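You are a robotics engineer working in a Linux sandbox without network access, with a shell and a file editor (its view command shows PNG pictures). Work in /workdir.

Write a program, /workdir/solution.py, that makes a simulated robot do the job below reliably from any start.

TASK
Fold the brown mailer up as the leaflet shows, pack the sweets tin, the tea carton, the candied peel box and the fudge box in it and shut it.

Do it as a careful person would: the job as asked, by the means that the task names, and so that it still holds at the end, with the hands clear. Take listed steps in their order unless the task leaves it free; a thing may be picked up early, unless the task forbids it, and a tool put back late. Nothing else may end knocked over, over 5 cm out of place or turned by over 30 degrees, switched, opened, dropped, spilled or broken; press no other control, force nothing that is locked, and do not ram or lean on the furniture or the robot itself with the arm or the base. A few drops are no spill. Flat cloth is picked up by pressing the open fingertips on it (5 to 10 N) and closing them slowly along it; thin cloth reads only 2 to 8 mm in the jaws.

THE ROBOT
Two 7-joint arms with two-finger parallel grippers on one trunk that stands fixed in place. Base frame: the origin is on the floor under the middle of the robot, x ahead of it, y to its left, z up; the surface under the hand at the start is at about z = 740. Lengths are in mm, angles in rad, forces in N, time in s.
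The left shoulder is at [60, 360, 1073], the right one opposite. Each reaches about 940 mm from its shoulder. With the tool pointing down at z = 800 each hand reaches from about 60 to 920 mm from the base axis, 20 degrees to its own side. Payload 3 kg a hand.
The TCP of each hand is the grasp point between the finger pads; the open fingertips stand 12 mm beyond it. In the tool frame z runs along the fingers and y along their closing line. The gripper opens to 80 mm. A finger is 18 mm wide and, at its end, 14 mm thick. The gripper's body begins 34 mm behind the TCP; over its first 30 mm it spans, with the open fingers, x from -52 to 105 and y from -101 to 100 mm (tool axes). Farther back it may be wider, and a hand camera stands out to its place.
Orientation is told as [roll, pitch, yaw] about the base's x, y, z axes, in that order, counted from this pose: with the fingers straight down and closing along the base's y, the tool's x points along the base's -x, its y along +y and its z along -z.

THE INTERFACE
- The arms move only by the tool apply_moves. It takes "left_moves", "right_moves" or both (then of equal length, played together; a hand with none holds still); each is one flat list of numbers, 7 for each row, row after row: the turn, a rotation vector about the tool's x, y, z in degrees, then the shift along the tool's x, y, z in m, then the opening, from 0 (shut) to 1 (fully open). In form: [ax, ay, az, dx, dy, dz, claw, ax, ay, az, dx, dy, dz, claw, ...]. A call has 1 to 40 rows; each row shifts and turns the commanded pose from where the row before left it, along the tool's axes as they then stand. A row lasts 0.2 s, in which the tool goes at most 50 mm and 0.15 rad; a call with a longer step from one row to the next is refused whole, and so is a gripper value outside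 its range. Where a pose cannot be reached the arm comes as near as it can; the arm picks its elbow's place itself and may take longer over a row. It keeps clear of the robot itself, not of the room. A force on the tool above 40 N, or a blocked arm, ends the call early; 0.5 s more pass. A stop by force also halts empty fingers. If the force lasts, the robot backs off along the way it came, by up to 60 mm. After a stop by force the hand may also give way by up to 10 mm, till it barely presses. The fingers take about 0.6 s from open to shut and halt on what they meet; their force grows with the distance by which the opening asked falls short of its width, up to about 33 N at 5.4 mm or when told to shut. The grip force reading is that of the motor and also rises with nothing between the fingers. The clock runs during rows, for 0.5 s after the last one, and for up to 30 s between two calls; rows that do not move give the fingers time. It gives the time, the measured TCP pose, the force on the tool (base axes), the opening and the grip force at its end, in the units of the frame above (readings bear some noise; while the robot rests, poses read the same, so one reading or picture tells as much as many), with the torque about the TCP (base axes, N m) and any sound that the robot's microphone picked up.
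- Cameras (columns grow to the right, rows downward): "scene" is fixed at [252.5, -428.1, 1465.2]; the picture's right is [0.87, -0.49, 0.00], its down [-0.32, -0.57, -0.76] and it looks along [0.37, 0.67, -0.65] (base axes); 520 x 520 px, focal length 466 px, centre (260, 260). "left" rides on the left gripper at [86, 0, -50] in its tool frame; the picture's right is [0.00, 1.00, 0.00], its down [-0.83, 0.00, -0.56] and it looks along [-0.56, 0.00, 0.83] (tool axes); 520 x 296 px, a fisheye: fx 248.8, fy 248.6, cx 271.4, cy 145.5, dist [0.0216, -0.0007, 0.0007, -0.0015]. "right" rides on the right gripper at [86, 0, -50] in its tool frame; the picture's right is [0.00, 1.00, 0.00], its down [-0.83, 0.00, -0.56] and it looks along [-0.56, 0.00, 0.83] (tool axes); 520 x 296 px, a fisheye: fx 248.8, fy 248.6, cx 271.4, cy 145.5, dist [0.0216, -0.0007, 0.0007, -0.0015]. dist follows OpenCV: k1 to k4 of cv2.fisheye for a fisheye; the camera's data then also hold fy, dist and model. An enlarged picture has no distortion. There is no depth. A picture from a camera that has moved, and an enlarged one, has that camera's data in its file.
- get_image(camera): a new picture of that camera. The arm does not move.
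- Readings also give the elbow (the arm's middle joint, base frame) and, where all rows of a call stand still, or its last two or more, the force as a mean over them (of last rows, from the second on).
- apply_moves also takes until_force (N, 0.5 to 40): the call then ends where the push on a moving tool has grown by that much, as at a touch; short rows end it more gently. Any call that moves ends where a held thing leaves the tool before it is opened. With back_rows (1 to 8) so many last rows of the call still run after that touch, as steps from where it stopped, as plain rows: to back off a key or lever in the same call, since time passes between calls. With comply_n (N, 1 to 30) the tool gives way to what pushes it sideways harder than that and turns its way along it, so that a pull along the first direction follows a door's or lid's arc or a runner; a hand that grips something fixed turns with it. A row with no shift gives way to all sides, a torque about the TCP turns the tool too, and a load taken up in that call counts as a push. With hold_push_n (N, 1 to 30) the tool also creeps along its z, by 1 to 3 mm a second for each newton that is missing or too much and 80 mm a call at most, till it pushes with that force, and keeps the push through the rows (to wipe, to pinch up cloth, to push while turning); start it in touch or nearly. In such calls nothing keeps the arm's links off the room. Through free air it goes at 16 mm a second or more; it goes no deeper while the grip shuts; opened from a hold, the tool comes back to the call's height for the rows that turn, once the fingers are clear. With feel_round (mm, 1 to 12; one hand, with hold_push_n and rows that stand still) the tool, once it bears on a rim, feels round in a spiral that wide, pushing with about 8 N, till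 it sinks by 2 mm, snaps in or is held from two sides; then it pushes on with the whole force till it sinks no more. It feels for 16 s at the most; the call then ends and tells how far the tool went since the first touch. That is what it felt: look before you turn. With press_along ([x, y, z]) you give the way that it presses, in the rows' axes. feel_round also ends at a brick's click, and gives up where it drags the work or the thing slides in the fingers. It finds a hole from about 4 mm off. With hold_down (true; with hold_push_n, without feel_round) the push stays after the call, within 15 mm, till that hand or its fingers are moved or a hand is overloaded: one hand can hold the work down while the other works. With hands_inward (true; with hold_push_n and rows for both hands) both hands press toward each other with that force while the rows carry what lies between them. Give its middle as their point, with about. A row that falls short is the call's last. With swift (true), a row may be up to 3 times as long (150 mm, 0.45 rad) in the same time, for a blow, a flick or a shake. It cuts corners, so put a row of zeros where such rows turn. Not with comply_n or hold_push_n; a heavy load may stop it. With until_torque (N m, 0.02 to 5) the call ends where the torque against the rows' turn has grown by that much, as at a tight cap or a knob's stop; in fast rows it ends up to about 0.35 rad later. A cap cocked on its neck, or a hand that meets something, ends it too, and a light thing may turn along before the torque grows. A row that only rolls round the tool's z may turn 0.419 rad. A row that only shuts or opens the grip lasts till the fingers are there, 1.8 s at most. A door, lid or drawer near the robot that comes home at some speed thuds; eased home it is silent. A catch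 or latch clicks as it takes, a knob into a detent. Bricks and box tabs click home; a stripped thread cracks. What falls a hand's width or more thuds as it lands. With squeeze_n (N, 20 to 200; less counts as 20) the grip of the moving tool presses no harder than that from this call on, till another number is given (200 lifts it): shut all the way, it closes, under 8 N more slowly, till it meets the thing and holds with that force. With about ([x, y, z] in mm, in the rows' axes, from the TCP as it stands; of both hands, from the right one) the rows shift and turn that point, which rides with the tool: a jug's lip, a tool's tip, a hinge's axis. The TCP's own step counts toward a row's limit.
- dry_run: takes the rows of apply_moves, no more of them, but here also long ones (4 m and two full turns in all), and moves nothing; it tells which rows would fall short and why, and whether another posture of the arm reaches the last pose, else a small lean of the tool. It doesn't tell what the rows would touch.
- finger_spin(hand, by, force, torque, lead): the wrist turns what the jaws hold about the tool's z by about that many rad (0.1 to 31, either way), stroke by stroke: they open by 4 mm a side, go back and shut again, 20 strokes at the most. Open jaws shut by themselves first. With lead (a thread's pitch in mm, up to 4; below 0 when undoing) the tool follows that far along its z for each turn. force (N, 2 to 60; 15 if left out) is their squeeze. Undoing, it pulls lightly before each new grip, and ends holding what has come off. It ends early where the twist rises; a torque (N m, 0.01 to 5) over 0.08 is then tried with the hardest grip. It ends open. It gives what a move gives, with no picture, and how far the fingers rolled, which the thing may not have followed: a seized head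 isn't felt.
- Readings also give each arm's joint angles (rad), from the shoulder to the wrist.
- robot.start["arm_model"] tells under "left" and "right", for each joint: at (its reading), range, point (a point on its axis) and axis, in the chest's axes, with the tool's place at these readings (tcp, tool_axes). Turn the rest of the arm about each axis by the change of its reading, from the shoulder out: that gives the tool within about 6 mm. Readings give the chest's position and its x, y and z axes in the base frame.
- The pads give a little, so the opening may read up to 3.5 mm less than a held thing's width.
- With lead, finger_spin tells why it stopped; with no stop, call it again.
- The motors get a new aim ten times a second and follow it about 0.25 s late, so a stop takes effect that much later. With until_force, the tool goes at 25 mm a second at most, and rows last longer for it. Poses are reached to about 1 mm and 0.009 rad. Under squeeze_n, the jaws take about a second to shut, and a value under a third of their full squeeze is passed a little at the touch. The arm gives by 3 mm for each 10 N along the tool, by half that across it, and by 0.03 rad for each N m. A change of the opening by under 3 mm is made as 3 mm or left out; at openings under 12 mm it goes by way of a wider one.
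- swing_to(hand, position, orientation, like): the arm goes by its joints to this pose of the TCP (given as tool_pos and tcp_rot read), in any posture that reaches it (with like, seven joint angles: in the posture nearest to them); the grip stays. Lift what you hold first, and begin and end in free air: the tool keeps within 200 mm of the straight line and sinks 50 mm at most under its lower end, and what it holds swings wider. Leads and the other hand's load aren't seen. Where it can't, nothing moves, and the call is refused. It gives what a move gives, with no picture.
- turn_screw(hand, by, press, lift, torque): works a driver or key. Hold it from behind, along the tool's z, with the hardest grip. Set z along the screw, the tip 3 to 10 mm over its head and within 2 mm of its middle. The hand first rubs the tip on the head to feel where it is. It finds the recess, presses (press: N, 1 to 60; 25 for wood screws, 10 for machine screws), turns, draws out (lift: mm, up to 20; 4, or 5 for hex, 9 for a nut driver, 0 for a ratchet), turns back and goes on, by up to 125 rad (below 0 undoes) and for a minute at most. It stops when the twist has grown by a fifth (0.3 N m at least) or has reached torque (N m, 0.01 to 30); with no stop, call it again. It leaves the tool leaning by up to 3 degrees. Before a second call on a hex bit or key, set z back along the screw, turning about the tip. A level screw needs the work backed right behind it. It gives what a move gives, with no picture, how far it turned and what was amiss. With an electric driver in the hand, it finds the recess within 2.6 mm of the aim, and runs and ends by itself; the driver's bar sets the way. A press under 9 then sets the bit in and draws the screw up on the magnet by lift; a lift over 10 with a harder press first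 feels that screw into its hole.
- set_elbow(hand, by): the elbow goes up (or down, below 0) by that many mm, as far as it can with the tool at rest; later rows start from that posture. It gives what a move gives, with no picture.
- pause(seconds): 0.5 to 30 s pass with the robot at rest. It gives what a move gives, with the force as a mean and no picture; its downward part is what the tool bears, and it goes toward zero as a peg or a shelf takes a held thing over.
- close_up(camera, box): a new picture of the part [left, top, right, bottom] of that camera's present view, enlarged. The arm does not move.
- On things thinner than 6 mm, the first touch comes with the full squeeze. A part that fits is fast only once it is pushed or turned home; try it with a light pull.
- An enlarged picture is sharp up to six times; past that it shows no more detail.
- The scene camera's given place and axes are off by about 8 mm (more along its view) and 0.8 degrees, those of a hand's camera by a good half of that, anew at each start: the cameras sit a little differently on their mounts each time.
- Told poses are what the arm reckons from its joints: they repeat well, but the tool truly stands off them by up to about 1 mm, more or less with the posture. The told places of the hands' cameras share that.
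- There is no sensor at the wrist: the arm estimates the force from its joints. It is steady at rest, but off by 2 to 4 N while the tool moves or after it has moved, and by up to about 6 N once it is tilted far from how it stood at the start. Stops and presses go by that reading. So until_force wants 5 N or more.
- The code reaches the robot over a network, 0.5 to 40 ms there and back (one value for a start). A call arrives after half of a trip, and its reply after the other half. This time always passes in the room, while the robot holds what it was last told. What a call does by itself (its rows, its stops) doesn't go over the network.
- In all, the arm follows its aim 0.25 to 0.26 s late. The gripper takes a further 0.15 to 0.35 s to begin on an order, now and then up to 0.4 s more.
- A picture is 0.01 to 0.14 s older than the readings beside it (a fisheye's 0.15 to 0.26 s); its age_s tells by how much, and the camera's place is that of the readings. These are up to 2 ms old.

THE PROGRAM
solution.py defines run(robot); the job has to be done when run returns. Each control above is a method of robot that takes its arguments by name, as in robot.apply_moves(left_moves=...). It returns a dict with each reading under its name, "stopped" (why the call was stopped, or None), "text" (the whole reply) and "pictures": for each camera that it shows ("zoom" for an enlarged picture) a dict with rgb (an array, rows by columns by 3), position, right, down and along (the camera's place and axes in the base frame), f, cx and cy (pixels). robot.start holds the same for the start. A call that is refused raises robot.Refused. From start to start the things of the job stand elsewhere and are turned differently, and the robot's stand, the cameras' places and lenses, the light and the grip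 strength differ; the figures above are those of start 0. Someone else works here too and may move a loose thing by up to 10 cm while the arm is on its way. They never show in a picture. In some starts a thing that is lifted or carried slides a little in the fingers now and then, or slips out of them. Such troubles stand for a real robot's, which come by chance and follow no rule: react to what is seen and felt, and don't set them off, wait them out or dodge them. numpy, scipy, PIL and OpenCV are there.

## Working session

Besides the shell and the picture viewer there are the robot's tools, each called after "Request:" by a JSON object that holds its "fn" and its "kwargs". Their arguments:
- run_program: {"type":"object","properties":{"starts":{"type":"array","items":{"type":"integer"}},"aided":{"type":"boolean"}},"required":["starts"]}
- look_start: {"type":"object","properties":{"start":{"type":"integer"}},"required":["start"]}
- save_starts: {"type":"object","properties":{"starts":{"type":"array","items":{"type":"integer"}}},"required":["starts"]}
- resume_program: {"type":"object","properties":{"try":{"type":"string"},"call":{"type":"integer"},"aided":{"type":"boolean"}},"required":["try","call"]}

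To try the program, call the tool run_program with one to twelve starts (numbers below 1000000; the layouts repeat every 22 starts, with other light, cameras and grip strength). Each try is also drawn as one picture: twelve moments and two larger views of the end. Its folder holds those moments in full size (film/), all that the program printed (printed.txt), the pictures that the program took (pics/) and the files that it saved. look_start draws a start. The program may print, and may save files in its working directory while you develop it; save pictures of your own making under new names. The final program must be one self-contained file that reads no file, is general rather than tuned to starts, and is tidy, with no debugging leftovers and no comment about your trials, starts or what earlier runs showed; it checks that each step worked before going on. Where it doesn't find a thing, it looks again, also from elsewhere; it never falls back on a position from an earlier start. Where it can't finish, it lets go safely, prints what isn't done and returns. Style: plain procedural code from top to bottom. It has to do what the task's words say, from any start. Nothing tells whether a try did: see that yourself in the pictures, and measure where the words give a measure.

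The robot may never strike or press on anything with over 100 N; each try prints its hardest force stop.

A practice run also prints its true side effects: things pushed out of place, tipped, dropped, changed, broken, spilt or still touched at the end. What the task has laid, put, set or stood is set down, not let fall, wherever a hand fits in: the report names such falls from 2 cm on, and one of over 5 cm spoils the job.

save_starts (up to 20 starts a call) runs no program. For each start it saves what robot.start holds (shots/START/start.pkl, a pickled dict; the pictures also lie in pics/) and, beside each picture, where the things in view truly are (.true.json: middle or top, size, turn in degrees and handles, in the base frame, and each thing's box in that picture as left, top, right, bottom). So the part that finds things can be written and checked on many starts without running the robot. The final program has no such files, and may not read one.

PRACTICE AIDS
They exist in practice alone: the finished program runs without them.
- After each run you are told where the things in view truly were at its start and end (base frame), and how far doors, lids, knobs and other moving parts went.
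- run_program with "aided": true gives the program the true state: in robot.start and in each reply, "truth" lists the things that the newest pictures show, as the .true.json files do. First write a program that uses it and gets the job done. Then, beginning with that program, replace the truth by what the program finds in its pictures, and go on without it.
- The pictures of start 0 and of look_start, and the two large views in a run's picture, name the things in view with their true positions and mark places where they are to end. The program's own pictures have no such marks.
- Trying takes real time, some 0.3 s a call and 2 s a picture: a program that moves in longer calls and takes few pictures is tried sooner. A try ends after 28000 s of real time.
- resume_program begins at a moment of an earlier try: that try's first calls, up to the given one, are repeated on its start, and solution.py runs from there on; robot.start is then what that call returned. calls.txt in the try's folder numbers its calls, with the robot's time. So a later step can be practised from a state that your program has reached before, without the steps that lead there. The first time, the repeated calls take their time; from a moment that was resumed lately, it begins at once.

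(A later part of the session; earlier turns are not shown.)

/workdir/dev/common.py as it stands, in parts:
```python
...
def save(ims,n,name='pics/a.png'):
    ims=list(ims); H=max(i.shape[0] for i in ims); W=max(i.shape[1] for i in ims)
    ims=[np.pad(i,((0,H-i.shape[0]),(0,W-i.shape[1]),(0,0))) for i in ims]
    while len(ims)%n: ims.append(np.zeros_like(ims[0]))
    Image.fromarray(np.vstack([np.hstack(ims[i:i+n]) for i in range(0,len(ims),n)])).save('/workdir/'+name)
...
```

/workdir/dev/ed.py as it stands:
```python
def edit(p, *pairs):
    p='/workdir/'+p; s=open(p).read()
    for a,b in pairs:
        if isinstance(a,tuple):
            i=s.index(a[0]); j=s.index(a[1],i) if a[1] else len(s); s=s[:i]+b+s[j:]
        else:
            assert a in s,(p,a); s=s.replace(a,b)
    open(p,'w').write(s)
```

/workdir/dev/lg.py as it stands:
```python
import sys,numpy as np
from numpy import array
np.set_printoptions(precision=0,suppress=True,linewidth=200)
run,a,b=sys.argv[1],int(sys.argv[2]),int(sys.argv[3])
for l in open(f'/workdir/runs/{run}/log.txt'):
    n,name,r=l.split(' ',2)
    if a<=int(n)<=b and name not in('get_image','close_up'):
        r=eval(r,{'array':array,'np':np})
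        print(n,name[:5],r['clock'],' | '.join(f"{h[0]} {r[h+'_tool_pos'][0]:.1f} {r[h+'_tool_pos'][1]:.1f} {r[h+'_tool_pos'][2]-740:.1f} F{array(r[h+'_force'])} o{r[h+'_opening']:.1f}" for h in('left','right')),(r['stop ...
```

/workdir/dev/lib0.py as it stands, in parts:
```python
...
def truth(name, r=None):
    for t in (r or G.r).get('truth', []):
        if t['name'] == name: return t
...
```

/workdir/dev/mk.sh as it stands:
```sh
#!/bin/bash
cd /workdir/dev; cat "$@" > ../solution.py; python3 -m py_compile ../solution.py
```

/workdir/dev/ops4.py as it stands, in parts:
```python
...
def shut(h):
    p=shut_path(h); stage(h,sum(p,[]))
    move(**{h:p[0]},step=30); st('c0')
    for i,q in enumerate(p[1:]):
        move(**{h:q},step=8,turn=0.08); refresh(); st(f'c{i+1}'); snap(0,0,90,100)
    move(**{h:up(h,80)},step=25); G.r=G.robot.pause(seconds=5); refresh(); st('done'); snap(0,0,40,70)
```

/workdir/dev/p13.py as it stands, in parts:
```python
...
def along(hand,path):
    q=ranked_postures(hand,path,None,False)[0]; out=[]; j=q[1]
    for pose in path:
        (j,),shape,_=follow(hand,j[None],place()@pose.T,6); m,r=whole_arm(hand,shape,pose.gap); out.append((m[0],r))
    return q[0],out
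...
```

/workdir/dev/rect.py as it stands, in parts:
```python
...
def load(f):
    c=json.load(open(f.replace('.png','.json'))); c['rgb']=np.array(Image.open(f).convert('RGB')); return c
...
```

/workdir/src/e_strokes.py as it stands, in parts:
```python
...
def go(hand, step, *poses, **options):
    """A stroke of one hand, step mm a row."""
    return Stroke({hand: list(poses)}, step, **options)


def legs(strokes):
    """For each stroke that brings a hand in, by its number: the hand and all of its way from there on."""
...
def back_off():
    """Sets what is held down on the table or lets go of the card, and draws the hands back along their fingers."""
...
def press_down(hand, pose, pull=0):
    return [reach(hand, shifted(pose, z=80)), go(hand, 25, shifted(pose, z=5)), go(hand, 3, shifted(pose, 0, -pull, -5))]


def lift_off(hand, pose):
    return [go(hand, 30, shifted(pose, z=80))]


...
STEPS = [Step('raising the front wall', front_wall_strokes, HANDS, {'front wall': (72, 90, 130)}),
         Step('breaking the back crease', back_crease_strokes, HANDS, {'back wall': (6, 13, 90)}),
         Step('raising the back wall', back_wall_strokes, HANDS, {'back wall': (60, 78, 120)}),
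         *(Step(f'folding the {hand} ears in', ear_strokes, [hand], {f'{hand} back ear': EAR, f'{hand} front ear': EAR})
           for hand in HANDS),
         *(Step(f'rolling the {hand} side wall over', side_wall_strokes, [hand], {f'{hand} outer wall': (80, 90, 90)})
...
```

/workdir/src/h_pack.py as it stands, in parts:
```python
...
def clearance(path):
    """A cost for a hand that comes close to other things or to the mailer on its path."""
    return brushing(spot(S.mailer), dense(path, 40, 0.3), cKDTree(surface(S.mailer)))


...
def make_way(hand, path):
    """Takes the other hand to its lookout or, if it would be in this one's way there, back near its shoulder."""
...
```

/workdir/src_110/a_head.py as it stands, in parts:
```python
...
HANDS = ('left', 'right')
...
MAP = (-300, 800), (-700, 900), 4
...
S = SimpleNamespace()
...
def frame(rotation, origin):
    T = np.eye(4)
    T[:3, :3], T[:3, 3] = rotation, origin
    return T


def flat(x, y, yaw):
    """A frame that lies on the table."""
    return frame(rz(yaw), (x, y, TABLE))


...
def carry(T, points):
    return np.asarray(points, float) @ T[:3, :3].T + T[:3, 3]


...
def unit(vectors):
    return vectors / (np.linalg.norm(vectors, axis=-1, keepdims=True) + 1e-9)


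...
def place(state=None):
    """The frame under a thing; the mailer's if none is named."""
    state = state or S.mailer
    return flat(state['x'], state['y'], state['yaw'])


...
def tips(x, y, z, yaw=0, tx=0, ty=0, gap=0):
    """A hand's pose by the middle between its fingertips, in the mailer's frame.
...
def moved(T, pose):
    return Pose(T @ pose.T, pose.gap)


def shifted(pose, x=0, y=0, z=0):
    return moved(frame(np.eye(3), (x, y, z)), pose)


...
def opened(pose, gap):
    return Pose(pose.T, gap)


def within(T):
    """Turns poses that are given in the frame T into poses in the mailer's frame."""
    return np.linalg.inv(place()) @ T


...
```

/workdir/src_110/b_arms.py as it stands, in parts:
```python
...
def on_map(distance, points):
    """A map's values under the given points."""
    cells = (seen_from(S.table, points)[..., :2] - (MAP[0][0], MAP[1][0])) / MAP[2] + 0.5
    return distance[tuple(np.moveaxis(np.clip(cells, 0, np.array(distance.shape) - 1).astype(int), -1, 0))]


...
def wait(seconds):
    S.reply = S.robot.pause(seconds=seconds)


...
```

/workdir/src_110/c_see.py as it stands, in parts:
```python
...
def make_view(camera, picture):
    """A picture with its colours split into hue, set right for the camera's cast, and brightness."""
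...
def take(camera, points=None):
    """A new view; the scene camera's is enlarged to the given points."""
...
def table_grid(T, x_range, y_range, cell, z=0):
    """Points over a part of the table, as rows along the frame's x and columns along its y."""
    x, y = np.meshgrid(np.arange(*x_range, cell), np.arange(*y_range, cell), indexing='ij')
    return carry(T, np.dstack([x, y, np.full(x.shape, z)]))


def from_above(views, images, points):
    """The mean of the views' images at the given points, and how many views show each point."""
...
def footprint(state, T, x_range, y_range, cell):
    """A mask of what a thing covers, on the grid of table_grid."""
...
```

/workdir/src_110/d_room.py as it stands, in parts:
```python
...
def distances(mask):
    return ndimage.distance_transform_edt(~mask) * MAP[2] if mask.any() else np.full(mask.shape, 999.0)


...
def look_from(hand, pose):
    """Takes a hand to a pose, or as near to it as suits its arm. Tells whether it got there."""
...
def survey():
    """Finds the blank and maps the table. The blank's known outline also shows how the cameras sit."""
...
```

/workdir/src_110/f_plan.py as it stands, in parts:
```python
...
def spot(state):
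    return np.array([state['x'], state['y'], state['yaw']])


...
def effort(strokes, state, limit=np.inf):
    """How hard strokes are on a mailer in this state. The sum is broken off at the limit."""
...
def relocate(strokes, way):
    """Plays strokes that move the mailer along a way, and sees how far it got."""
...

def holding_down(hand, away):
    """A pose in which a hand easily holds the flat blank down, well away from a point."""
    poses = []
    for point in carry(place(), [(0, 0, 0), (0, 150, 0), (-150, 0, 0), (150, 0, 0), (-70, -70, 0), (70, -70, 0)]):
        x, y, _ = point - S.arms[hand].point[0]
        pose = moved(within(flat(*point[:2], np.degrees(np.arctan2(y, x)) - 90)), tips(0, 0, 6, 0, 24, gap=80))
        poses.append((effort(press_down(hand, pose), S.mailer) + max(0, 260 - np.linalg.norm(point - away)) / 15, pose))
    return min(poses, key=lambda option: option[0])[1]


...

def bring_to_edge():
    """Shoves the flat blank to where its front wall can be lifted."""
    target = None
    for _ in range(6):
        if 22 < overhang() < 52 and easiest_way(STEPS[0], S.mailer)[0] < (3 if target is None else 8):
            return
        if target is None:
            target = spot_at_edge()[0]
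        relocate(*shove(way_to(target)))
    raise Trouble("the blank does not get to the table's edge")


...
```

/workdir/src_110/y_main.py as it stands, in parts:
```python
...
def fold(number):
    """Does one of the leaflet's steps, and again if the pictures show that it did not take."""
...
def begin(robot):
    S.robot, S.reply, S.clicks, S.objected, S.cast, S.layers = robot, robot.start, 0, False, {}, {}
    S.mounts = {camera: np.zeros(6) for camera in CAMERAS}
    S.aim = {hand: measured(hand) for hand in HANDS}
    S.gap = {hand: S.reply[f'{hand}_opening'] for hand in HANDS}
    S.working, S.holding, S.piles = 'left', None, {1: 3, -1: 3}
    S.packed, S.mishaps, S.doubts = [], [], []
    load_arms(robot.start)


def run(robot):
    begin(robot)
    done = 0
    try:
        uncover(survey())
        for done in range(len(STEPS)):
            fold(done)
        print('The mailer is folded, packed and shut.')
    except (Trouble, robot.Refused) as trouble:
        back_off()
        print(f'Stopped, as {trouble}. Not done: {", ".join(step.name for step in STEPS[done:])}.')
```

View /workdir/pics/a.png

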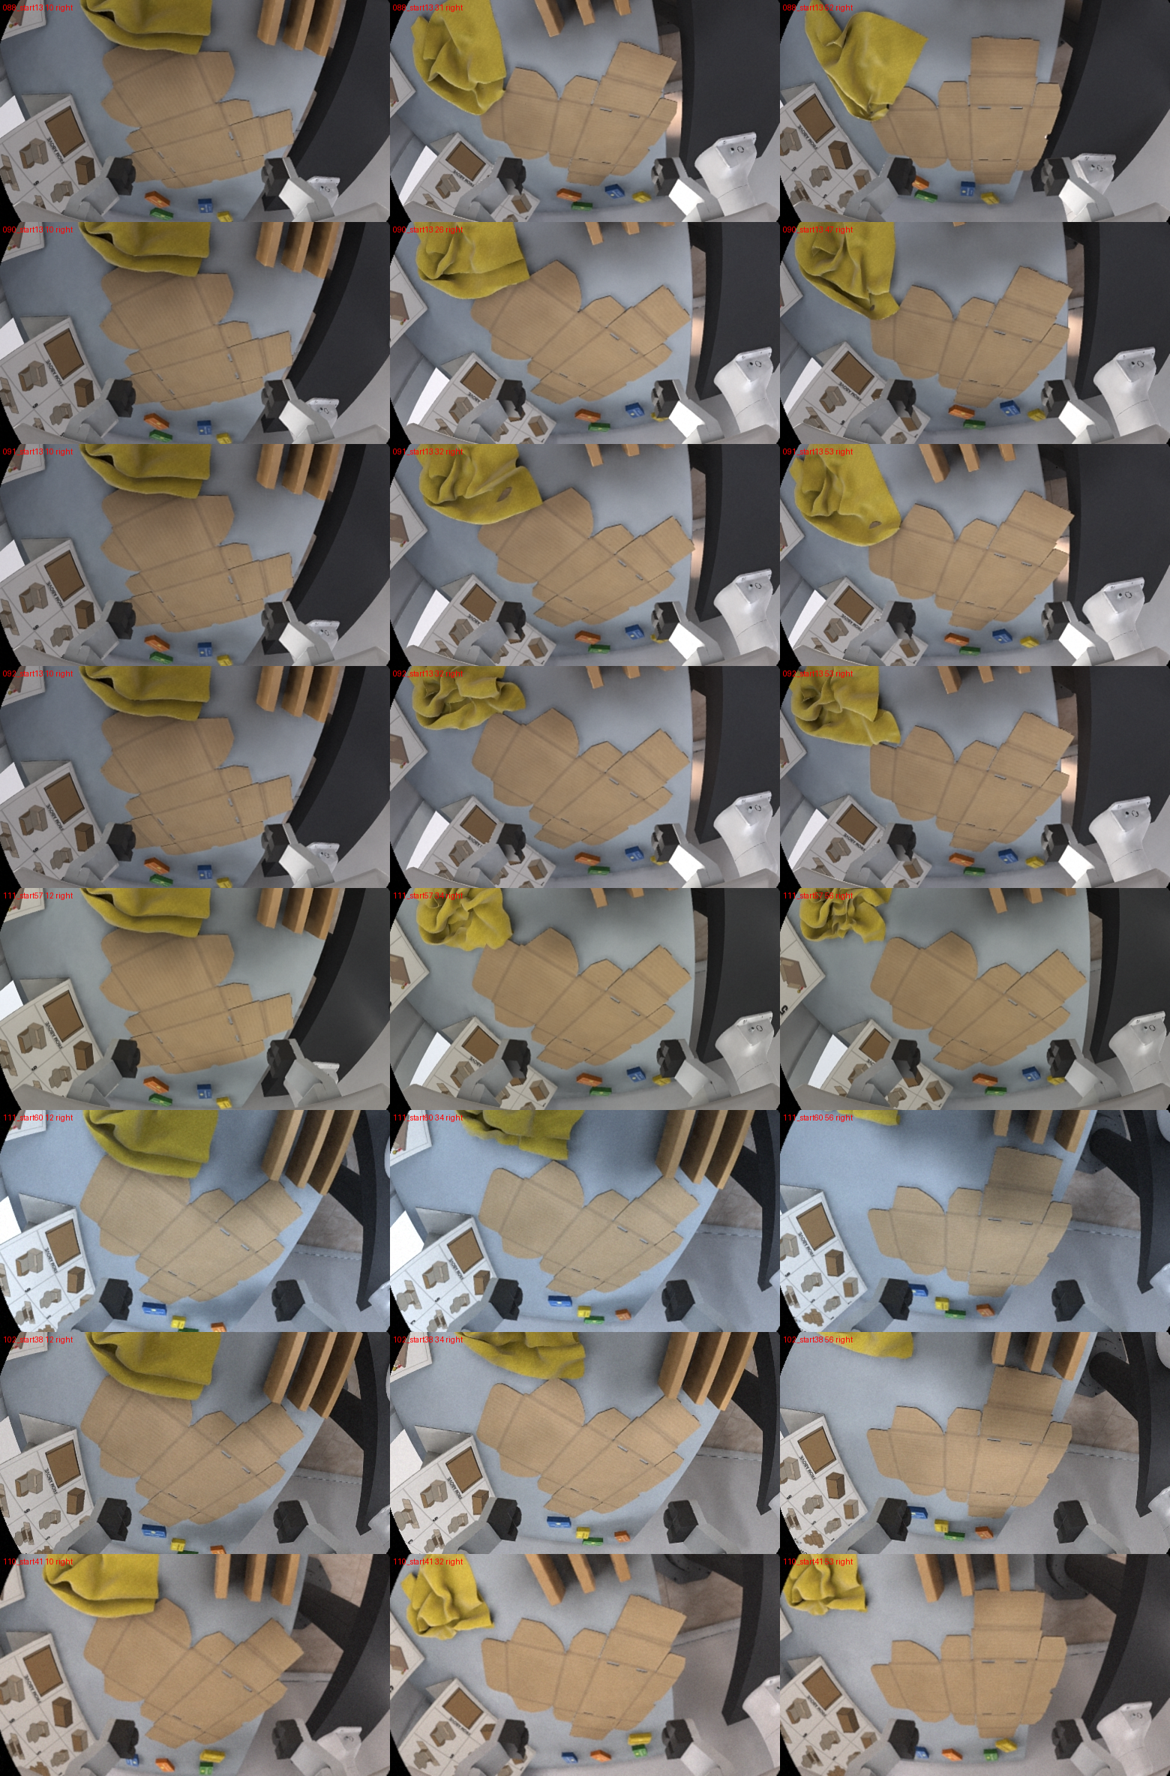

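```bash
cd /workdir && cat dev/common.py && cat > dev/n1.py <<'E'
import sys,pickle; sys.path.insert(0,'dev')
import glob
src=''.join(open(f).read() for f in sorted(glob.glob('src/[a-y]_*.py'))); exec(src)
from PIL import Image
ims=[]
for r in ['111_start57','111_start60','110_start41','102_start38']:
    D=pickle.load(open(f'runs/{r}/shots.pkl','rb'))
    k=min(D['states']); num,state=pickle.loads(D['states'][k]); vars(S).update(state)
    views=[]
    S.reply=D['start']; S.gap={h:80 for h in HANDS}
    views=[make_view(c,p) for c,p in D['start']['pictures'].items()]
    for s in D['shots'][:5]:
        S.reply=s['reply']; S.gap=s['gap']; views.append(make_view(s['camera'],s['picture']))
    points=table_grid(S.table,*MAP)
    for z in (0,10):
        pts=table_grid(S.table,*MAP,z)
        y,c=from_above(views, [(view.hue < (0.2, -0.5)).all(2) for view in views], pts)
        for th in (0.7,0.45):
            blobs = ndimage.label(ndimage.binary_closing((y>th) & (S.layers['goods'][1] > 30), iterations=2))[0]
            napkin = blobs == 1 + np.argmax(np.bincount(blobs.ravel(), minlength=2)[1:])
            print(r,z,th,napkin.sum(),points[napkin].mean(0).round())
    ims.append(np.dstack([y*255,napkin*120,c*30]).astype(np.uint8))
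Image.fromarray(np.vstack([np.hstack(ims[:2]),np.hstack(ims[2:])])).resize((1200,825)).save('pics/a.png')
E
python3 dev/n1.py
```

```text
import sys,pickle,json,glob,time,os; sys.path.insert(0,'/workdir/dev')
for f in sorted(glob.glob('/workdir/src/[a-y]_*.py')): exec(compile(open(f).read(),f,'exec'))
from PIL import Image
np.set_printoptions(precision=2,suppress=True,linewidth=200)
def things(i):
    return {t['name']:t for f in glob.glob(f'/workdir/shots/{i}/pics/*.true.json') for t in json.load(open(f))['things']}
def draw(v,state,k=2,im=None):
    if im is None: im=cv2.resize(v.picture['rgb'],None,fx=k,fy=k,interpolation=cv2.INTER_CUBIC); im[cv2.resize(v.usable,None,fx=k,fy=k)<0.5]//=2
    e=rim(v,state)
    for p,f in zip(e.pixels,e.free):
        cv2.circle(im,tuple(np.round((p+0.5)*k-0.5).astype(int).tolist()),1,(255,0,0) if f else (0,0,255),-1)
    return im
def reset(s):
    S.cast={}; S.mounts={c:np.zeros(6) for c in('left','right','scene')}; S.gap={'left':80,'right':80}; S.reply=s; S.layers={}; S.doubts=[]; load_arms(s); S.aim={h:measured(h) for h in HANDS}
def save(ims,n,name='pics/a.png'):
    ims=list(ims); H=max(i.shape[0] for i in ims); W=max(i.shape[1] for i in ims)
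    ims=[np.pad(i,((0,H-i.shape[0]),(0,W-i.shape[1]),(0,0))) for i in ims]
    while len(ims)%n: ims.append(np.zeros_like(ims[0]))
    Image.fromarray(np.vstack([np.hstack(ims[i:i+n]) for i in range(0,len(ims),n)])).save('/workdir/'+name)
def ortho(v,T,xr,yr,cell,z=0):
    p=project(v,table_grid(T,xr,yr,cell,z)); return (cv2.remap(v.picture['rgb'],p.astype('f4'),None,cv2.INTER_LINEAR)*(0.4+0.6*(sample(v.usable,p)>0.9)[...,None])).astype('u1')
def load_run(run):
    d=pickle.load(open(f'/workdir/runs/{run}/shots.pkl','rb')); return d
def views_of(d,shots=None,start=True):
    reset(d['start']); V=[make_view(c,p) for c,p in d['start']['pictures'].items()]; S.scene=[v for v in V if v.camera=='scene'][0]
    if not start: V=[]
    for s in (d['shots'] if shots is None else shots):
        S.reply=s['reply']; S.gap=s['gap']; V.append(make_view(s['camera'],s['picture']))
    return V
def true_state(T,name='brown mailer'):
    t=T[name]; return dict(name=name.replace('brown ',''),x=t['centre'][0],y=t['centre'][1],yaw=t['yaw'])
111_start57 0 0.7 1834 [ 553. -170.  740.]
111_start57 0 0.45 2029 [ 557. -171.  740.]
111_start57 10 0.7 1776 [ 550. -162.  740.]
111_start57 10 0.45 1887 [ 552. -163.  740.]
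111_start60 0 0.7 1975 [ 492. -649.  740.]
111_start60 0 0.45 2246 [ 497. -655.  740.]
111_start60 10 0.7 1925 [ 490. -645.  740.]
111_start60 10 0.45 2128 [ 491. -650.  740.]
110_start41 0 0.7 1927 [ 710. -157.  740.]
110_start41 0 0.45 2286 [ 718. -156.  740.]
110_start41 10 0.7 1887 [ 706. -156.  740.]
110_start41 10 0.45 2169 [ 710. -158.  740.]
102_start38 0 0.7 1824 [ 487. -650.  740.]
102_start38 0 0.45 2317 [ 498. -666.  740.]
102_start38 10 0.7 1779 [ 489. -643.  740.]
102_start38 10 0.45 2159 [ 495. -656.  740.]
```

View /workdir/pics/a.png

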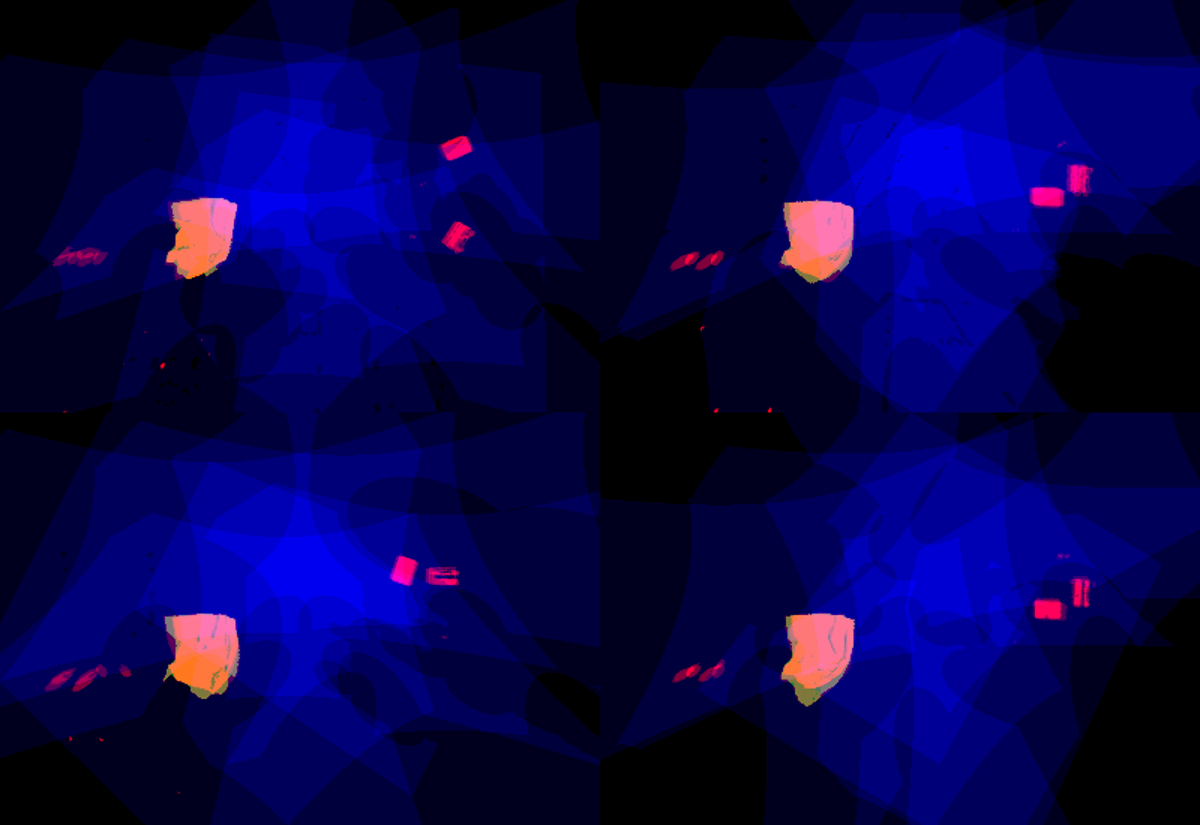

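```bash
cd /workdir && cp -r src src_111 && python3 - <<'E'
import sys; sys.path.insert(0,'dev')
from ed import edit
s=open('src/f_plan.py').read()
a=s.index('def holding_down'); b=s.index('def bring_to_edge')
s=s[:a]+s[b:]
open('src/f_plan.py','w').write(s)
open('src/i_napkin.py','w').write('''

# ---------------------------------------------------------------- the napkin

def facing(point, way):
    """A frame at a point of the table with its y along a way, as seen from the mailer's frame."""
    return within(flat(*point[:2], np.degrees(np.arctan2(way[1], way[0])) - 90))


def nearest_first(point):
    return sorted(HANDS, key=lambda hand: np.linalg.norm(S.arms[hand].point[0] - point))


def find_napkin(views):
    """The points of the table that the yellow napkin covers; none if the views show too little of it."""
    points = table_grid(S.table, *MAP)
    yellow = from_above(views, [(view.hue < (0.2, -0.5)).all(2) for view in views], points)[0] > 0.7
    blobs = ndimage.label(ndimage.binary_closing(yellow & (S.layers['goods'][1] > 30), iterations=2))[0]
    napkin = blobs == 1 + np.argmax(np.bincount(blobs.ravel(), minlength=2)[1:])
    return points[napkin & (napkin.sum() > 400)]


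def holding_down(hand, point, pull):
    """A pose in which a hand easily holds the flat blank against a pull at a point: in line with it, and well away."""
    def option(at):
        pose = moved(facing(at, at - S.arms[hand].point[0]), tips(0, 0, 6, 0, 24, gap=80))
        cost = max(0, 260 - np.linalg.norm(at - point)) / 15 + np.linalg.norm(np.cross(at - point, unit(pull))) / 100
        return cost + effort(press_down(hand, pose), S.mailer), pose

    spots = carry(place(), [(0, 0, 0), (0, 150, 0), (-150, 0, 0), (150, 0, 0), (-70, -70, 0), (70, -70, 0)])
    return min(map(option, spots), key=lambda option: option[0])[1]


def napkin_strokes(hand, point, pull, yaws):
    """Pinches cloth up at a point and draws it along the table, with the hand turned to the easiest of these yaws."""
    def strokes(yaw):
        start = moved(facing(point, pull), tips(0, 0, 3, yaw, gap=70))
        low, end = shifted(start, z=-5), shifted(start, *(pull @ place()[:3, :3])[:2], 8)
        return [*press_down(hand, start), go(hand, 30, *(opened(low, gap) for gap in range(63, -1, -7))),
                go(hand, 4, *[opened(low, 0)] * 3, opened(shifted(start, z=8), 0)),
                go(hand, 8, opened(end, 0), *[end] * 4), *lift_off(hand, end)]

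    return min(map(strokes, yaws), key=lambda option: effort(option, S.mailer))


def uncover(views):
    """Draws the napkin's edge off the blank, which would else drag all of it along. Notes where its middle was."""
    for _ in range(2):
        cloth, outside = find_napkin(views), distances(footprint(S.mailer, S.table, *MAP) > 0)
        edge = cloth[on_map(outside, cloth) == 0]
        if len(edge) < 10:
            return
        S.napkin = cloth.mean(0) if S.napkin is None else S.napkin
        way = unit(cloth.mean(0) - edge.mean(0))
        inward = 4 * np.argmax(np.minimum(on_map(outside, edge.mean(0) + np.outer(range(0, 61, 4), way)), 10))
        point, pull = edge.mean(0) + inward * way, (inward + 40) * way
        hand, other = nearest_first(point)
        hold = holding_down(other, point, pull)
        strokes = [*press_down(other, hold), *napkin_strokes(hand, point, pull, (0, 180)), *lift_off(other, hold)]
        views = relocate(strokes, [spot(S.mailer)])


def put_napkin_back():
    """Draws the napkin back to its place, if it was moved off the blank."""
    for _ in range(2 * (S.napkin is not None)):
        hand = nearest_first(S.napkin)[0]
        if not look_from(hand, moved(facing(S.napkin, S.napkin - S.arms[hand].point[0]), tips(0, -90, 240, gap=80))):
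            return
        wait(0.5)
        cloth = find_napkin([take(hand)])
        pull = S.napkin - cloth.mean(0) if len(cloth) else np.zeros(3)
        if np.linalg.norm(pull) < 22:
            return
        strokes = napkin_strokes(hand, cloth.mean(0) + 35 * unit(pull), pull + 10 * unit(pull), range(0, 360, 45))
        if clearance(legs(strokes)[0][1]) > clearance_without_card(legs(strokes)[0][1]) + 1:
            return
        make_way(*legs(strokes)[0])
        relocate(strokes, [spot(S.mailer)])
''')
edit('src/y_main.py',("S.working, S.holding, S.piles = 'left', None, {1: 3, -1: 3}","S.working, S.holding, S.napkin, S.piles = 'left', None, None, {1: 3, -1: 3}"))
E
cat src/i_napkin.py | grep -n "clearance"
```

```text
75:        if clearance(legs(strokes)[0][1]) > clearance_without_card(legs(strokes)[0][1]) + 1:
```

```bash
cd /workdir && python3 - <<'E'
import sys; sys.path.insert(0,'dev')
from ed import edit
edit('src/i_napkin.py',("""        if clearance(legs(strokes)[0][1]) > clearance_without_card(legs(strokes)[0][1]) + 1:
            return
""",""),("key=lambda option: effort(option, S.mailer))","key=lambda option: effort(option, S.mailer) + clearance(legs(option)[0][1]))"))
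edit('src/y_main.py',("""    done = 0
    try:
        uncover(survey())
        for done in range(len(STEPS)):
            fold(done)
        print('The mailer is folded, packed and shut.')
    except (Trouble, robot.Refused) as trouble:
        back_off()
        print(f'Stopped, as {trouble}. Not done: {", ".join(step.name for step in STEPS[done:])}.')
""","""    left = [step.name for step in STEPS]
    try:
        uncover(survey())
        for number in range(len(STEPS)):
            fold(number)
            del left[0]
        print('The mailer is folded, packed and shut.')
        left = ['putting the napkin back']
        put_napkin_back()
    except (Trouble, robot.Refused) as trouble:
        back_off()
        print(f'Stopped, as {trouble}. Not done: {", ".join(left)}.')
"""))
E
cat > dev/s_unc.py <<'E'

_fn = find_napkin
def find_napkin(views):
    c = _fn(views); t = S.robot.truth.get('linen napkin', {})
    print('napkin', S.robot.n, len(c), c.mean(0).round()[:2] if len(c) else '', t.get('centre', t.get('top'))); return c
def main(robot):
    begin(robot)
    try:
        uncover(survey()); print('uncovered', S.robot.n)
        bring_to_edge(); print('edge', S.robot.n)
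        put_napkin_back()
    except Trouble as t: print(t)
E
cat mk.sh; ./mk.sh tail0 s_unc; python3 -c "import solution"
```

```text
#!/bin/bash
cd /workdir; cat src/[a-y]_*.py > solution.py; for f in "$@"; do cat dev/$f.py >> solution.py; done; python3 -m py_compile solution.py
```

Request:
{"fn": "run_program", "kwargs": {"starts": [57,60,41], "aided": true}}

```text
start 57: the program ran to its end; ended at 229 s after 143 calls; force stops 0; side effects: none; picture: runs/112_start57/film.png
truly, at the start (base frame, mm): brown mailer middle [443.0, 171.0, 741.0], turned -153.0 degrees; sweets tin middle [317.0, 517.0, 750.0], turned -66.0 degrees; brown mailer inside top [445.0, 168.0, 743.0], turned -153.0 degrees; tea carton middle [555.0, 521.0, 750.0], turned 147.0 degrees; candied peel box middle [560.0, 403.0, 749.0], turned 128.0 degrees; fudge box middle [401.0, 422.0, 750.0], turned -80.0 degrees; brown mailer back wall middle [484.0, 90.0, 742.0], turned to 0.3 degrees (shut 90.0, open 0.0); brown mailer lid middle [524.0, 11.0, 743.0], turned to 1.0 degrees (shut 90.0, open 0.0); brown mailer left back ear middle [587.0, 144.0, 742.0], turned to 0.0 degrees (shut 90.0, open 0.0); brown mailer left lid wing middle [618.0, 58.0, 743.0], turned to -0.0 degrees (shut 90.0, open 0.0); brown mailer left outer wall middle [554.0, 228.0, 742.0], turned to 0.3 degrees (shut 90.0, open 0.0); brown mailer right back ear middle [380.0, 39.0, 742.0], turned to -0.0 degrees (shut 90.0, open 0.0); brown mailer right lid wing middle [430.0, -37.0, 743.0], turned to -0.0 degrees (shut 90.0, open 0.0); brown mailer tuck flap middle [563.0, -65.0, 745.0], turned to 0.2 degrees (shut 90.0, open 0.0); brown mailer left wall top middle [585.0, 244.0, 742.0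], turned to 0.0 degrees (shut 90.0, open 0.0); brown mailer right outer wall middle [331.0, 115.0, 742.0], turned to 0.4 degrees (shut 90.0, open 0.0)
truly, at the end (base frame, mm): brown mailer middle [312.0, 187.0, 742.0], turned -91.0 degrees; sweets tin middle [317.0, 517.0, 750.0], turned -66.0 degrees; brown mailer inside top [316.0, 187.0, 743.0], turned -91.0 degrees; tea carton middle [555.0, 521.0, 750.0], turned 147.0 degrees; candied peel box middle [550.0, 412.0, 749.0], turned 115.0 degrees; fudge box middle [399.0, 437.0, 750.0], turned -94.0 degrees; brown mailer right inner wall middle [310.0, -7.0, 742.0], turned to -0.0 degrees (shut 90.0, open 0.0); brown mailer right wall top middle [310.0, 27.0, 742.0], turned to 0.1 degrees (shut 90.0, open 0.0); brown mailer right outer wall middle [310.0, 62.0, 742.0], turned to 0.0 degrees (shut 90.0, open 0.0); holder side middle [367.0, -185.0, 766.0], turned -90.0 degrees; holder side middle [321.0, -185.0, 766.0], turned -90.0 degrees; brown mailer right back ear middle [400.0, 70.0, 742.0], turned to 0.0 degrees (shut 90.0, open 0.0); holder side middle [275.0, -185.0, 766.0], turned -90.0 degrees; brown mailer left inner wall middle [313.0, 381.0, 742.0], turned to 0.0 degrees (shut 90.0, open 0.0); brown mailer right front ear middle [221.0, 72.0, 742.0], turned to -0.0 degrees (shut 90.0, open 0.0); brown mailer left wall top middle [313.0, 347.0, 741.0], turned to 0.0 degrees (shut 90.0, open 0.0)
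truly, parts that move: brown mailer back wall turns from 90 (shut) to 0 (open) degrees: 0.3 at the start, 0 to 0.7 on the way, 0 at the end; brown mailer lid turns from 90 (shut) to 0 (open) degrees: 1 at the start, 0 to 1 on the way, 0 at the end; brown mailer left back ear turns from 90 (shut) to 0 (open) degrees: 0 at the start, 0 to 0.6 on the way, 0 at the end; brown mailer left lid wing turns from 90 (shut) to 0 (open) degrees: -0 at the start, -0 to 0.1 on the way, 0.1 at the end; brown mailer left outer wall turns from 90 (shut) to 0 (open) degrees: 0.3 at the start, -0 to 0.5 on the way, -0 at the end; brown mailer right back ear turns from 90 (shut) to 0 (open) degrees: -0 at the start, -0 to -0 on the way, 0 at the end; brown mailer right lid wing turns from 90 (shut) to 0 (open) degrees: -0 at the start, -0 to -0 on the way, 0 at the end; brown mailer tuck flap turns from 90 (shut) to 0 (open) degrees: 0.2 at the start, -1.6 to 0.2 on the way, 0.2 at the end
[13] survey (443.5,170.0,-153.2)   | off -0.0,1.1,-0.2 {'swe': (319, 515, 114), 'tea': (558, 520, 146), 'can': (561, 401, 126), 'fud': (404, 420, 99)}
napkin 13 1824 [ 552. -170.] None
[35] q0.74 [ 453.  155. -147.]   | off 1.7,1.0,-0.0
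napkin 35 1560 [ 605. -181.] None
[57] q0.77 [ 451.  157. -148.]   | off 1.7,0.9,-0.0
uncovered 57
[78] q0.76 [ 391.  165. -127.]   | off 2.0,-0.6,0.2
[99] q0.67 [311. 185. -91.]   | off 2.0,-0.6,0.4
edge 99
napkin 102 2022 [ 604. -225.] None
[121] q0.68 [311. 185. -91.]   | off 2.0,-0.8,0.4
napkin 124 2347 [ 561. -192.] None
[143] q0.67 [311. 185. -91.]   | off 2.1,-0.7,0.4
real 495 cpu 21 clock 228.7

start 60: the program ran to its end; ended at 135 s after 82 calls; force stops 0; side effects: none; picture: runs/112_start60/film.png
truly, at the start (base frame, mm): brown mailer middle [589.0, -349.0, 741.0], turned -165.0 degrees; sweets tin middle [840.0, -138.0, 750.0], turned -135.0 degrees; brown mailer inside top [590.0, -353.0, 743.0], turned -165.0 degrees; tea carton middle [869.0, -42.0, 750.0], turned 133.0 degrees; candied peel box middle [749.0, -11.0, 749.0], turned -108.0 degrees; fudge box middle [843.0, -251.0, 750.0], turned 144.0 degrees; brown mailer right back ear middle [499.0, -465.0, 741.0], turned to 0.0 degrees (shut 90.0, open 0.0); brown mailer right outer wall middle [468.0, -381.0, 741.0], turned to -0.0 degrees (shut 90.0, open 0.0); brown mailer right wall top middle [434.0, -390.0, 741.0], turned to 0.0 degrees (shut 90.0, open 0.0); brown mailer back wall middle [612.0, -437.0, 741.0], turned to -0.0 degrees (shut 90.0, open 0.0); brown mailer right lid wing middle [533.0, -550.0, 741.0], turned to 0.0 degrees (shut 90.0, open 0.0); brown mailer right inner wall middle [401.0, -399.0, 741.0], turned to 0.0 degrees (shut 90.0, open 0.0); brown mailer lid middle [634.0, -523.0, 741.0], turned to -0.0 degrees (shut 90.0, open 0.0); holder side middle [341.0, -532.0, 766.0], turned -135.0 degrees; brown mailer right front ear middle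 [454.0, -292.0, 741.0], turned to -0.0 degrees (shut 90.0, open 0.0); holder side middle [308.0, -499.0, 766.0], turned -135.0 degrees
truly, at the end (base frame, mm): brown mailer middle [531.0, -258.0, 742.0], turned -135.0 degrees; sweets tin middle [840.0, -138.0, 750.0], turned -135.0 degrees; brown mailer inside top [533.0, -261.0, 743.0], turned -135.0 degrees; tea carton middle [869.0, -42.0, 750.0], turned 133.0 degrees; candied peel box middle [749.0, -11.0, 749.0], turned -108.0 degrees; fudge box middle [843.0, -251.0, 750.0], turned 144.0 degrees; brown mailer left inner wall middle [667.0, -120.0, 742.0], turned to 0.0 degrees (shut 90.0, open 0.0); brown mailer left wall top middle [643.0, -144.0, 742.0], turned to 0.1 degrees (shut 90.0, open 0.0); holder side middle [341.0, -532.0, 766.0], turned -135.0 degrees; brown mailer left outer wall middle [619.0, -169.0, 742.0], turned to -0.0 degrees (shut 90.0, open 0.0); napkin middle [503.0, -653.0, 757.0], its own corners [[501.0, -709.0, 741.0], [506.0, -784.0, 760.0], [374.0, -615.0, 741.0], [524.0, -520.0, 741.0]], 30% lying open; brown mailer left back ear middle [676.0, -238.0, 742.0], turned to 0.7 degrees (shut 90.0, open 0.0); brown mailer left front ear middle [549.0, -113.0, 742.0], turned to 0.0 degrees (shut 90.0, open 0.0); holder side middle [308.0, -499.0, 766.0], turned -135.0 degrees; holder side middle [276.0, -467.0, 766.0], turned -135.0 degrees; brown mailer left lid wing middle [733.0, -310.0, 742.0], turned to 0.0 degrees (shut 90.0, open 0.0)
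truly, parts that move: brown mailer right back ear turns from 90 (shut) to 0 (open) degrees: 0 at the start, 0 to 0.1 on the way, 0.1 at the end; brown mailer right outer wall turns from 90 (shut) to 0 (open) degrees: -0 at the start, -0 to 0.1 on the way, 0 at the end; brown mailer right wall top turns from 90 (shut) to 0 (open) degrees: 0 at the start, 0 to 0 on the way, -0 at the end; brown mailer back wall turns from 90 (shut) to 0 (open) degrees: -0 at the start, -0.1 to 0.3 on the way, 0 at the end; brown mailer right lid wing turns from 90 (shut) to 0 (open) degrees: 0 at the start, 0 to 4.2 on the way, 1.3 at the end; brown mailer right inner wall turns from 90 (shut) to 0 (open) degrees: 0 at the start, 0 to 0 on the way, -0 at the end; brown mailer lid turns from 90 (shut) to 0 (open) degrees: -0 at the start, -0.1 to 1.4 on the way, 1.4 at the end; brown mailer right front ear turns from 90 (shut) to 0 (open) degrees: -0 at the start, -0 to 0.1 on the way, 0 at the end
[13] survey (587.6,-348.7,-165.2)   | off 1.3,-0.7,-0.2 {'swe': (839, -138, 45), 'tea': (868, -42, -47), 'can': (748, -13, 72), 'fud': (841, -251, -36)}
napkin 13 1970 [ 492. -649.] None
[35] q0.82 [ 593. -348. -163.]   | off 0.5,-0.9,-0.0
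napkin 35 902 [ 504. -664.] None
uncovered 35
(nolook l 48) [57] q0.78 [ 530. -258. -135.]   | off 0.7,-1.3,0.4
edge 57
napkin 60 1973 [ 488. -699.] None
[79] q0.76 [ 530. -257. -135.]   | off 0.4,-1.3,0.4
napkin 82 2035 [ 498. -649.] None
real 272 cpu 13 clock 134.9

start 41: the program ran to its end; ended at 141 s after 79 calls; force stops 0; side effects: none; picture: runs/112_start41/film.png
truly, at the start (base frame, mm): brown mailer middle [514.0, 139.0, 741.0], turned -127.0 degrees; sweets tin middle [491.0, 375.0, 750.0], turned 162.0 degrees; brown mailer inside top [517.0, 136.0, 743.0], turned -127.0 degrees; tea carton middle [506.0, 478.0, 750.0], turned -90.0 degrees; candied peel box middle [650.0, 467.0, 749.0], turned -75.0 degrees; fudge box middle [769.0, 449.0, 750.0], turned 81.0 degrees; brown mailer right outer wall middle [439.0, 39.0, 742.0], turned to 0.0 degrees (shut 90.0, open 0.0); brown mailer right back ear middle [515.0, -8.0, 742.0], turned to -0.0 degrees (shut 90.0, open 0.0); brown mailer right wall top middle [418.0, 11.0, 742.0], turned to 0.0 degrees (shut 90.0, open 0.0); brown mailer back wall middle [586.0, 84.0, 742.0], turned to 0.1 degrees (shut 90.0, open 0.0); brown mailer right inner wall middle [397.0, -16.0, 742.0], turned to -0.0 degrees (shut 90.0, open 0.0); brown mailer right front ear middle [373.0, 100.0, 742.0], turned to 0.0 degrees (shut 90.0, open 0.0); brown mailer front wall middle [442.0, 193.0, 741.0], turned to 0.0 degrees (shut 90.0, open 0.0); brown mailer right lid wing middle [594.0, -54.0, 742.0], turned to -0.0 degrees (shut 90.0, open 0.0); brown mailer lid middle [657.0, 31.0, 742.0], turned to 0.2 degrees (shut 90.0, open 0.0); brown mailer left back ear middle [655.0, 178.0, 742.0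], turned to 0.0 degrees (shut 90.0, open 0.0)
truly, at the end (base frame, mm): brown mailer middle [456.0, 128.0, 741.0], turned -96.0 degrees; sweets tin middle [438.0, 400.0, 750.0], turned 122.0 degrees; brown mailer inside top [460.0, 128.0, 743.0], turned -96.0 degrees; tea carton middle [506.0, 478.0, 750.0], turned -90.0 degrees; candied peel box middle [650.0, 467.0, 749.0], turned -75.0 degrees; fudge box middle [769.0, 449.0, 750.0], turned 81.0 degrees; brown mailer left inner wall middle [477.0, 321.0, 742.0], turned to 0.0 degrees (shut 90.0, open 0.0); brown mailer left wall top middle [473.0, 287.0, 742.0], turned to -0.0 degrees (shut 90.0, open 0.0); holder side middle [517.0, -185.0, 766.0], turned -90.0 degrees; brown mailer left outer wall middle [469.0, 252.0, 742.0], turned to 0.0 degrees (shut 90.0, open 0.0); napkin middle [719.0, -156.0, 757.0], its own corners [[739.0, -194.0, 741.0], [782.0, -252.0, 764.0], [598.0, -221.0, 741.0], [663.0, -25.0, 741.0]], 30% lying open; brown mailer left back ear middle [557.0, 234.0, 742.0], turned to 0.0 degrees (shut 90.0, open 0.0); holder side middle [471.0, -185.0, 766.0], turned -90.0 degrees; brown mailer left front ear middle [380.0, 253.0, 742.0], turned to 0.2 degrees (shut 90.0, open 0.0); brown mailer left lid wing middle [646.0, 213.0, 742.0], turned to 0.0 degrees (shut 90.0, open 0.0); holder side middle [425.0, -185.0, 766.0], turned -90.0 degrees
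truly, parts that move: brown mailer right outer wall turns from 90 (shut) to 0 (open) degrees: 0 at the start, 0 to 0 on the way, 0 at the end; brown mailer right back ear turns from 90 (shut) to 0 (open) degrees: -0 at the start, -0 to 0.1 on the way, 0 at the end; brown mailer right wall top turns from 90 (shut) to 0 (open) degrees: 0 at the start, 0 to 0.1 on the way, 0.1 at the end; brown mailer back wall turns from 90 (shut) to 0 (open) degrees: 0.1 at the start, -0 to 0.1 on the way, 0 at the end; brown mailer right inner wall turns from 90 (shut) to 0 (open) degrees: -0 at the start, -0 to -0 on the way, 0 at the end; brown mailer right front ear turns from 90 (shut) to 0 (open) degrees: 0 at the start, 0 to 0 on the way, 0 at the end; brown mailer front wall turns from 90 (shut) to 0 (open) degrees: 0 at the start, 0 to 0 on the way, 0 at the end; brown mailer right lid wing turns from 90 (shut) to 0 (open) degrees: -0 at the start, -0 to -0 on the way, 0 at the end
[11] survey (515.4,138.6,-127.1)   | off -0.5,1.4,-0.1 {'swe': (493, 375, 163), 'tea': (508, 480, 90), 'can': (653, 466, 105), 'fud': (772, 450, 80)}
napkin 11 1920 [ 710. -157.] None
[33] q0.71 [ 515.  138. -127.]   | off 0.1,1.0,0.1
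napkin 33 1886 [ 738. -209.] None
uncovered 33
[54] q0.67 [457. 127. -96.]   | off 1.2,1.0,0.1
edge 54
napkin 57 1853 [ 732. -208.] None
[76] q0.66 [457. 127. -96.]   | off 1.1,1.0,0.1
napkin 79 1946 [ 715. -157.] None
real 298 cpu 14 clock 140.6
```

```bash
cd /workdir && python3 - <<'E'
import glob
for f in sorted(glob.glob('src/[a-y]_*.py')):
    s=open(f).read().strip('\n')+'\n'
    open(f,'w').write(s if 'a_head' in f else '\n\n'+s)
E
./mk.sh; awk 'length>120{print FILENAME":"FNR": "$0}' src/*.py; python3 -m pyflakes solution.py 2>&1 | head; python3 - <<'E'
import ast,re
s=open('/workdir/solution.py').read(); t=ast.parse(s)
for n in t.body:
    if isinstance(n,(ast.FunctionDef,ast.ClassDef)):
        if len(re.findall(r'\b'+n.name+r'\b',s))<2: print('unused',n.name)
    if isinstance(n,ast.Assign):
        for x in ast.walk(n.targets[0]):
            if isinstance(x,ast.Name) and len(re.findall(r'\b'+x.id+r'\b',s))<2: print('unused',x.id)
names=[n.name for n in t.body if isinstance(n,ast.FunctionDef)]
print([n for n in set(names) if names.count(n)>1])
for n in t.body:
    if isinstance(n,ast.FunctionDef):
        loc={x.id for x in ast.walk(n) if isinstance(x,ast.Name) and isinstance(x.ctx,ast.Store)}|{a.arg for x in ast.walk(n) if isinstance(x,ast.arguments) for a in x.args}|{x.name for x in ast.walk(n) if isinstance(x,ast.FunctionDef) and x is not n}
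        if loc&set(names): print(n.name,'shadows',loc&set(names))
E
python3 dev/lg.py 112_start57 14 28 | cut -c1-130
```

```text
src/e_strokes.py:88:     return [reach(hand, shifted(pose, z=80)), go(hand, 25, shifted(pose, z=5)), go(hand, 3, shifted(pose, 0, -pull, -5))]
src/e_strokes.py:250:         return tips(side * (x + (14 + gap / 2) * c - low * s), -8, z - (14 + gap / 2) * s - low * c, 0, 0, side * lean, gap)
src/e_strokes.py:295:             go(hand, 40, *[pinch(84, -10, 30)] * 2, *[pinch(88, -10)] * 4, holds=DOUBLE_WALL), rocking, rocking, rocking,
src/e_strokes.py:307:         over_slot(side, z, 45) for side, z in ((SIDE[hand], 10), (SIDE[hand], 90), (-SIDE[hand], 90), (-SIDE[hand], 10))))]
src/e_strokes.py:368:         return tips(0, *(front + rear) / 2, side * 90, np.degrees(np.arctan2(span[1], span[0])), 0, np.linalg.norm(span))
src/e_strokes.py:377:         return [*press_down(hand, shifted(push(now, 38, 0, 80), z=8))[:2], go(hand, 5, home, pause=1, limit=16), *lift_off(hand, home)]
src/e_strokes.py:379:         shifted(cap(32), z=45), *map(cap, (32, 45, 60, 75, 90)), straddle(0, 103, 46, 9, 12), straddle(0, 108, 43, 13, 8), straddle(0, 114, 40, 14)))
src/e_strokes.py:381:         (20, 114, 39, 22), (30, 114, 37, 27), (40, 114, 36, 31), (52, 116, 34, 35), (60, 116, 32, 38), (66, 114, 30, 40),
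src/f_plan.py:137:     far = np.linalg.norm((spots - spot(S.mailer))[:, :2], axis=1) / 300 + np.abs(wrap(spots[:, 2] - S.mailer['yaw'])) / 90
src/f_plan.py:165:         lengths = np.linalg.norm(np.dstack([np.diff(stops[..., :2], axis=1), 3.5 * wrap(np.diff(stops[..., 2]))]), axis=2)
src/f_plan.py:200:         cost += np.interp(left[:, 1] - right[:, 1], (-300, -130, 30, 100, 140), (60, 7, 6, 1, 0)) + (min(facings) < 0) / 2
src/g_look.py:60:     """Makes sure that the mailer has not been moved while the arm was on its way. Never twice in a row does it object."""
src/h_pack.py:128:     if move({hand: [opened(down[0], down[0].gap), backed(down[1], 25)]}, 25, touch=9) or move({hand: down[1:]}, 5, 0.05, 9):
python3.13: No module named pyflakes
unused run
[]
slab shadows {'outline'}
make_view shadows {'reach'}
measure shadows {'reach'}
support shadows {'reach'}
fit shadows {'reach'}
ear_pose shadows {'facing'}
in_corner shadows {'facing'}
shove shadows {'facing'}
14 swing 19.6 l 572.4 238.7 97.1 F[ 2. -0. -0.] o79.9 | r 457.4 -68.9 241.7 F[-2.  1. -0.] o79.9  
15 pause 20.6 l 572.3 238.8 97.0 F[ 2. -0. -0.] o79.9 | r 457.4 -68.9 241.7 F[-2.  1. -0.] o79.9  
18 apply 21.9 l 572.9 238.8 22.0 F[ 3.  0. -0.] o79.9 | r 457.3 -68.9 241.8 F[-1.  0. -1.] o79.9  
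19 apply 23.2 l 572.9 238.9 17.4 F[ 1.  1. 11.] o79.9 | r 457.2 -69.0 241.8 F[-1.  0. -1.] o79.9  
20 swing 27.8 l 573.0 238.9 17.4 F[ 2.  1. 11.] o79.9 | r 534.7 -127.6 94.9 F[-1.  0.  0.] o79.9  
21 apply 29.1 l 573.0 238.9 17.4 F[ 1.  1. 11.] o79.9 | r 534.5 -127.8 95.2 F[-0.  0.  0.] o69.8  
22 apply 30.2 l 573.0 238.9 17.4 F[ 1.  1. 11.] o79.9 | r 533.9 -126.8 21.0 F[ 1.  0. -0.] o69.8  
23 apply 31.6 l 573.0 238.9 17.4 F[ 1.  1. 11.] o79.9 | r 535.0 -126.9 14.2 F[ 0. -2. 10.] o69.8  
24 apply 39.3 l 573.0 238.9 17.4 F[ 2.  1. 11.] o79.9 | r 535.0 -127.1 14.6 F[-1. -3. 12.] o6.5  
25 apply 41.7 l 573.0 238.9 17.4 F[ 2.  1. 11.] o79.9 | r 534.5 -127.8 23.0 F[ 1. -1. -0.] o2.5  
26 apply 45.7 l 573.4 238.4 17.4 F[ 4. -1. 11.] o79.9 | r 562.7 -194.0 23.0 F[ 0.  1. -0.] o69.5  
27 apply 46.8 l 573.4 238.4 17.4 F[ 4. -0. 11.] o79.9 | r 562.0 -193.5 103.4 F[2. 1. 1.] o69.5  
28 apply 47.9 l 572.2 238.4 97.1 F[ 2. -0.  1.] o79.9 | r 562.6 -193.6 102.8 F[1. 2. 0.] o69.5  
```

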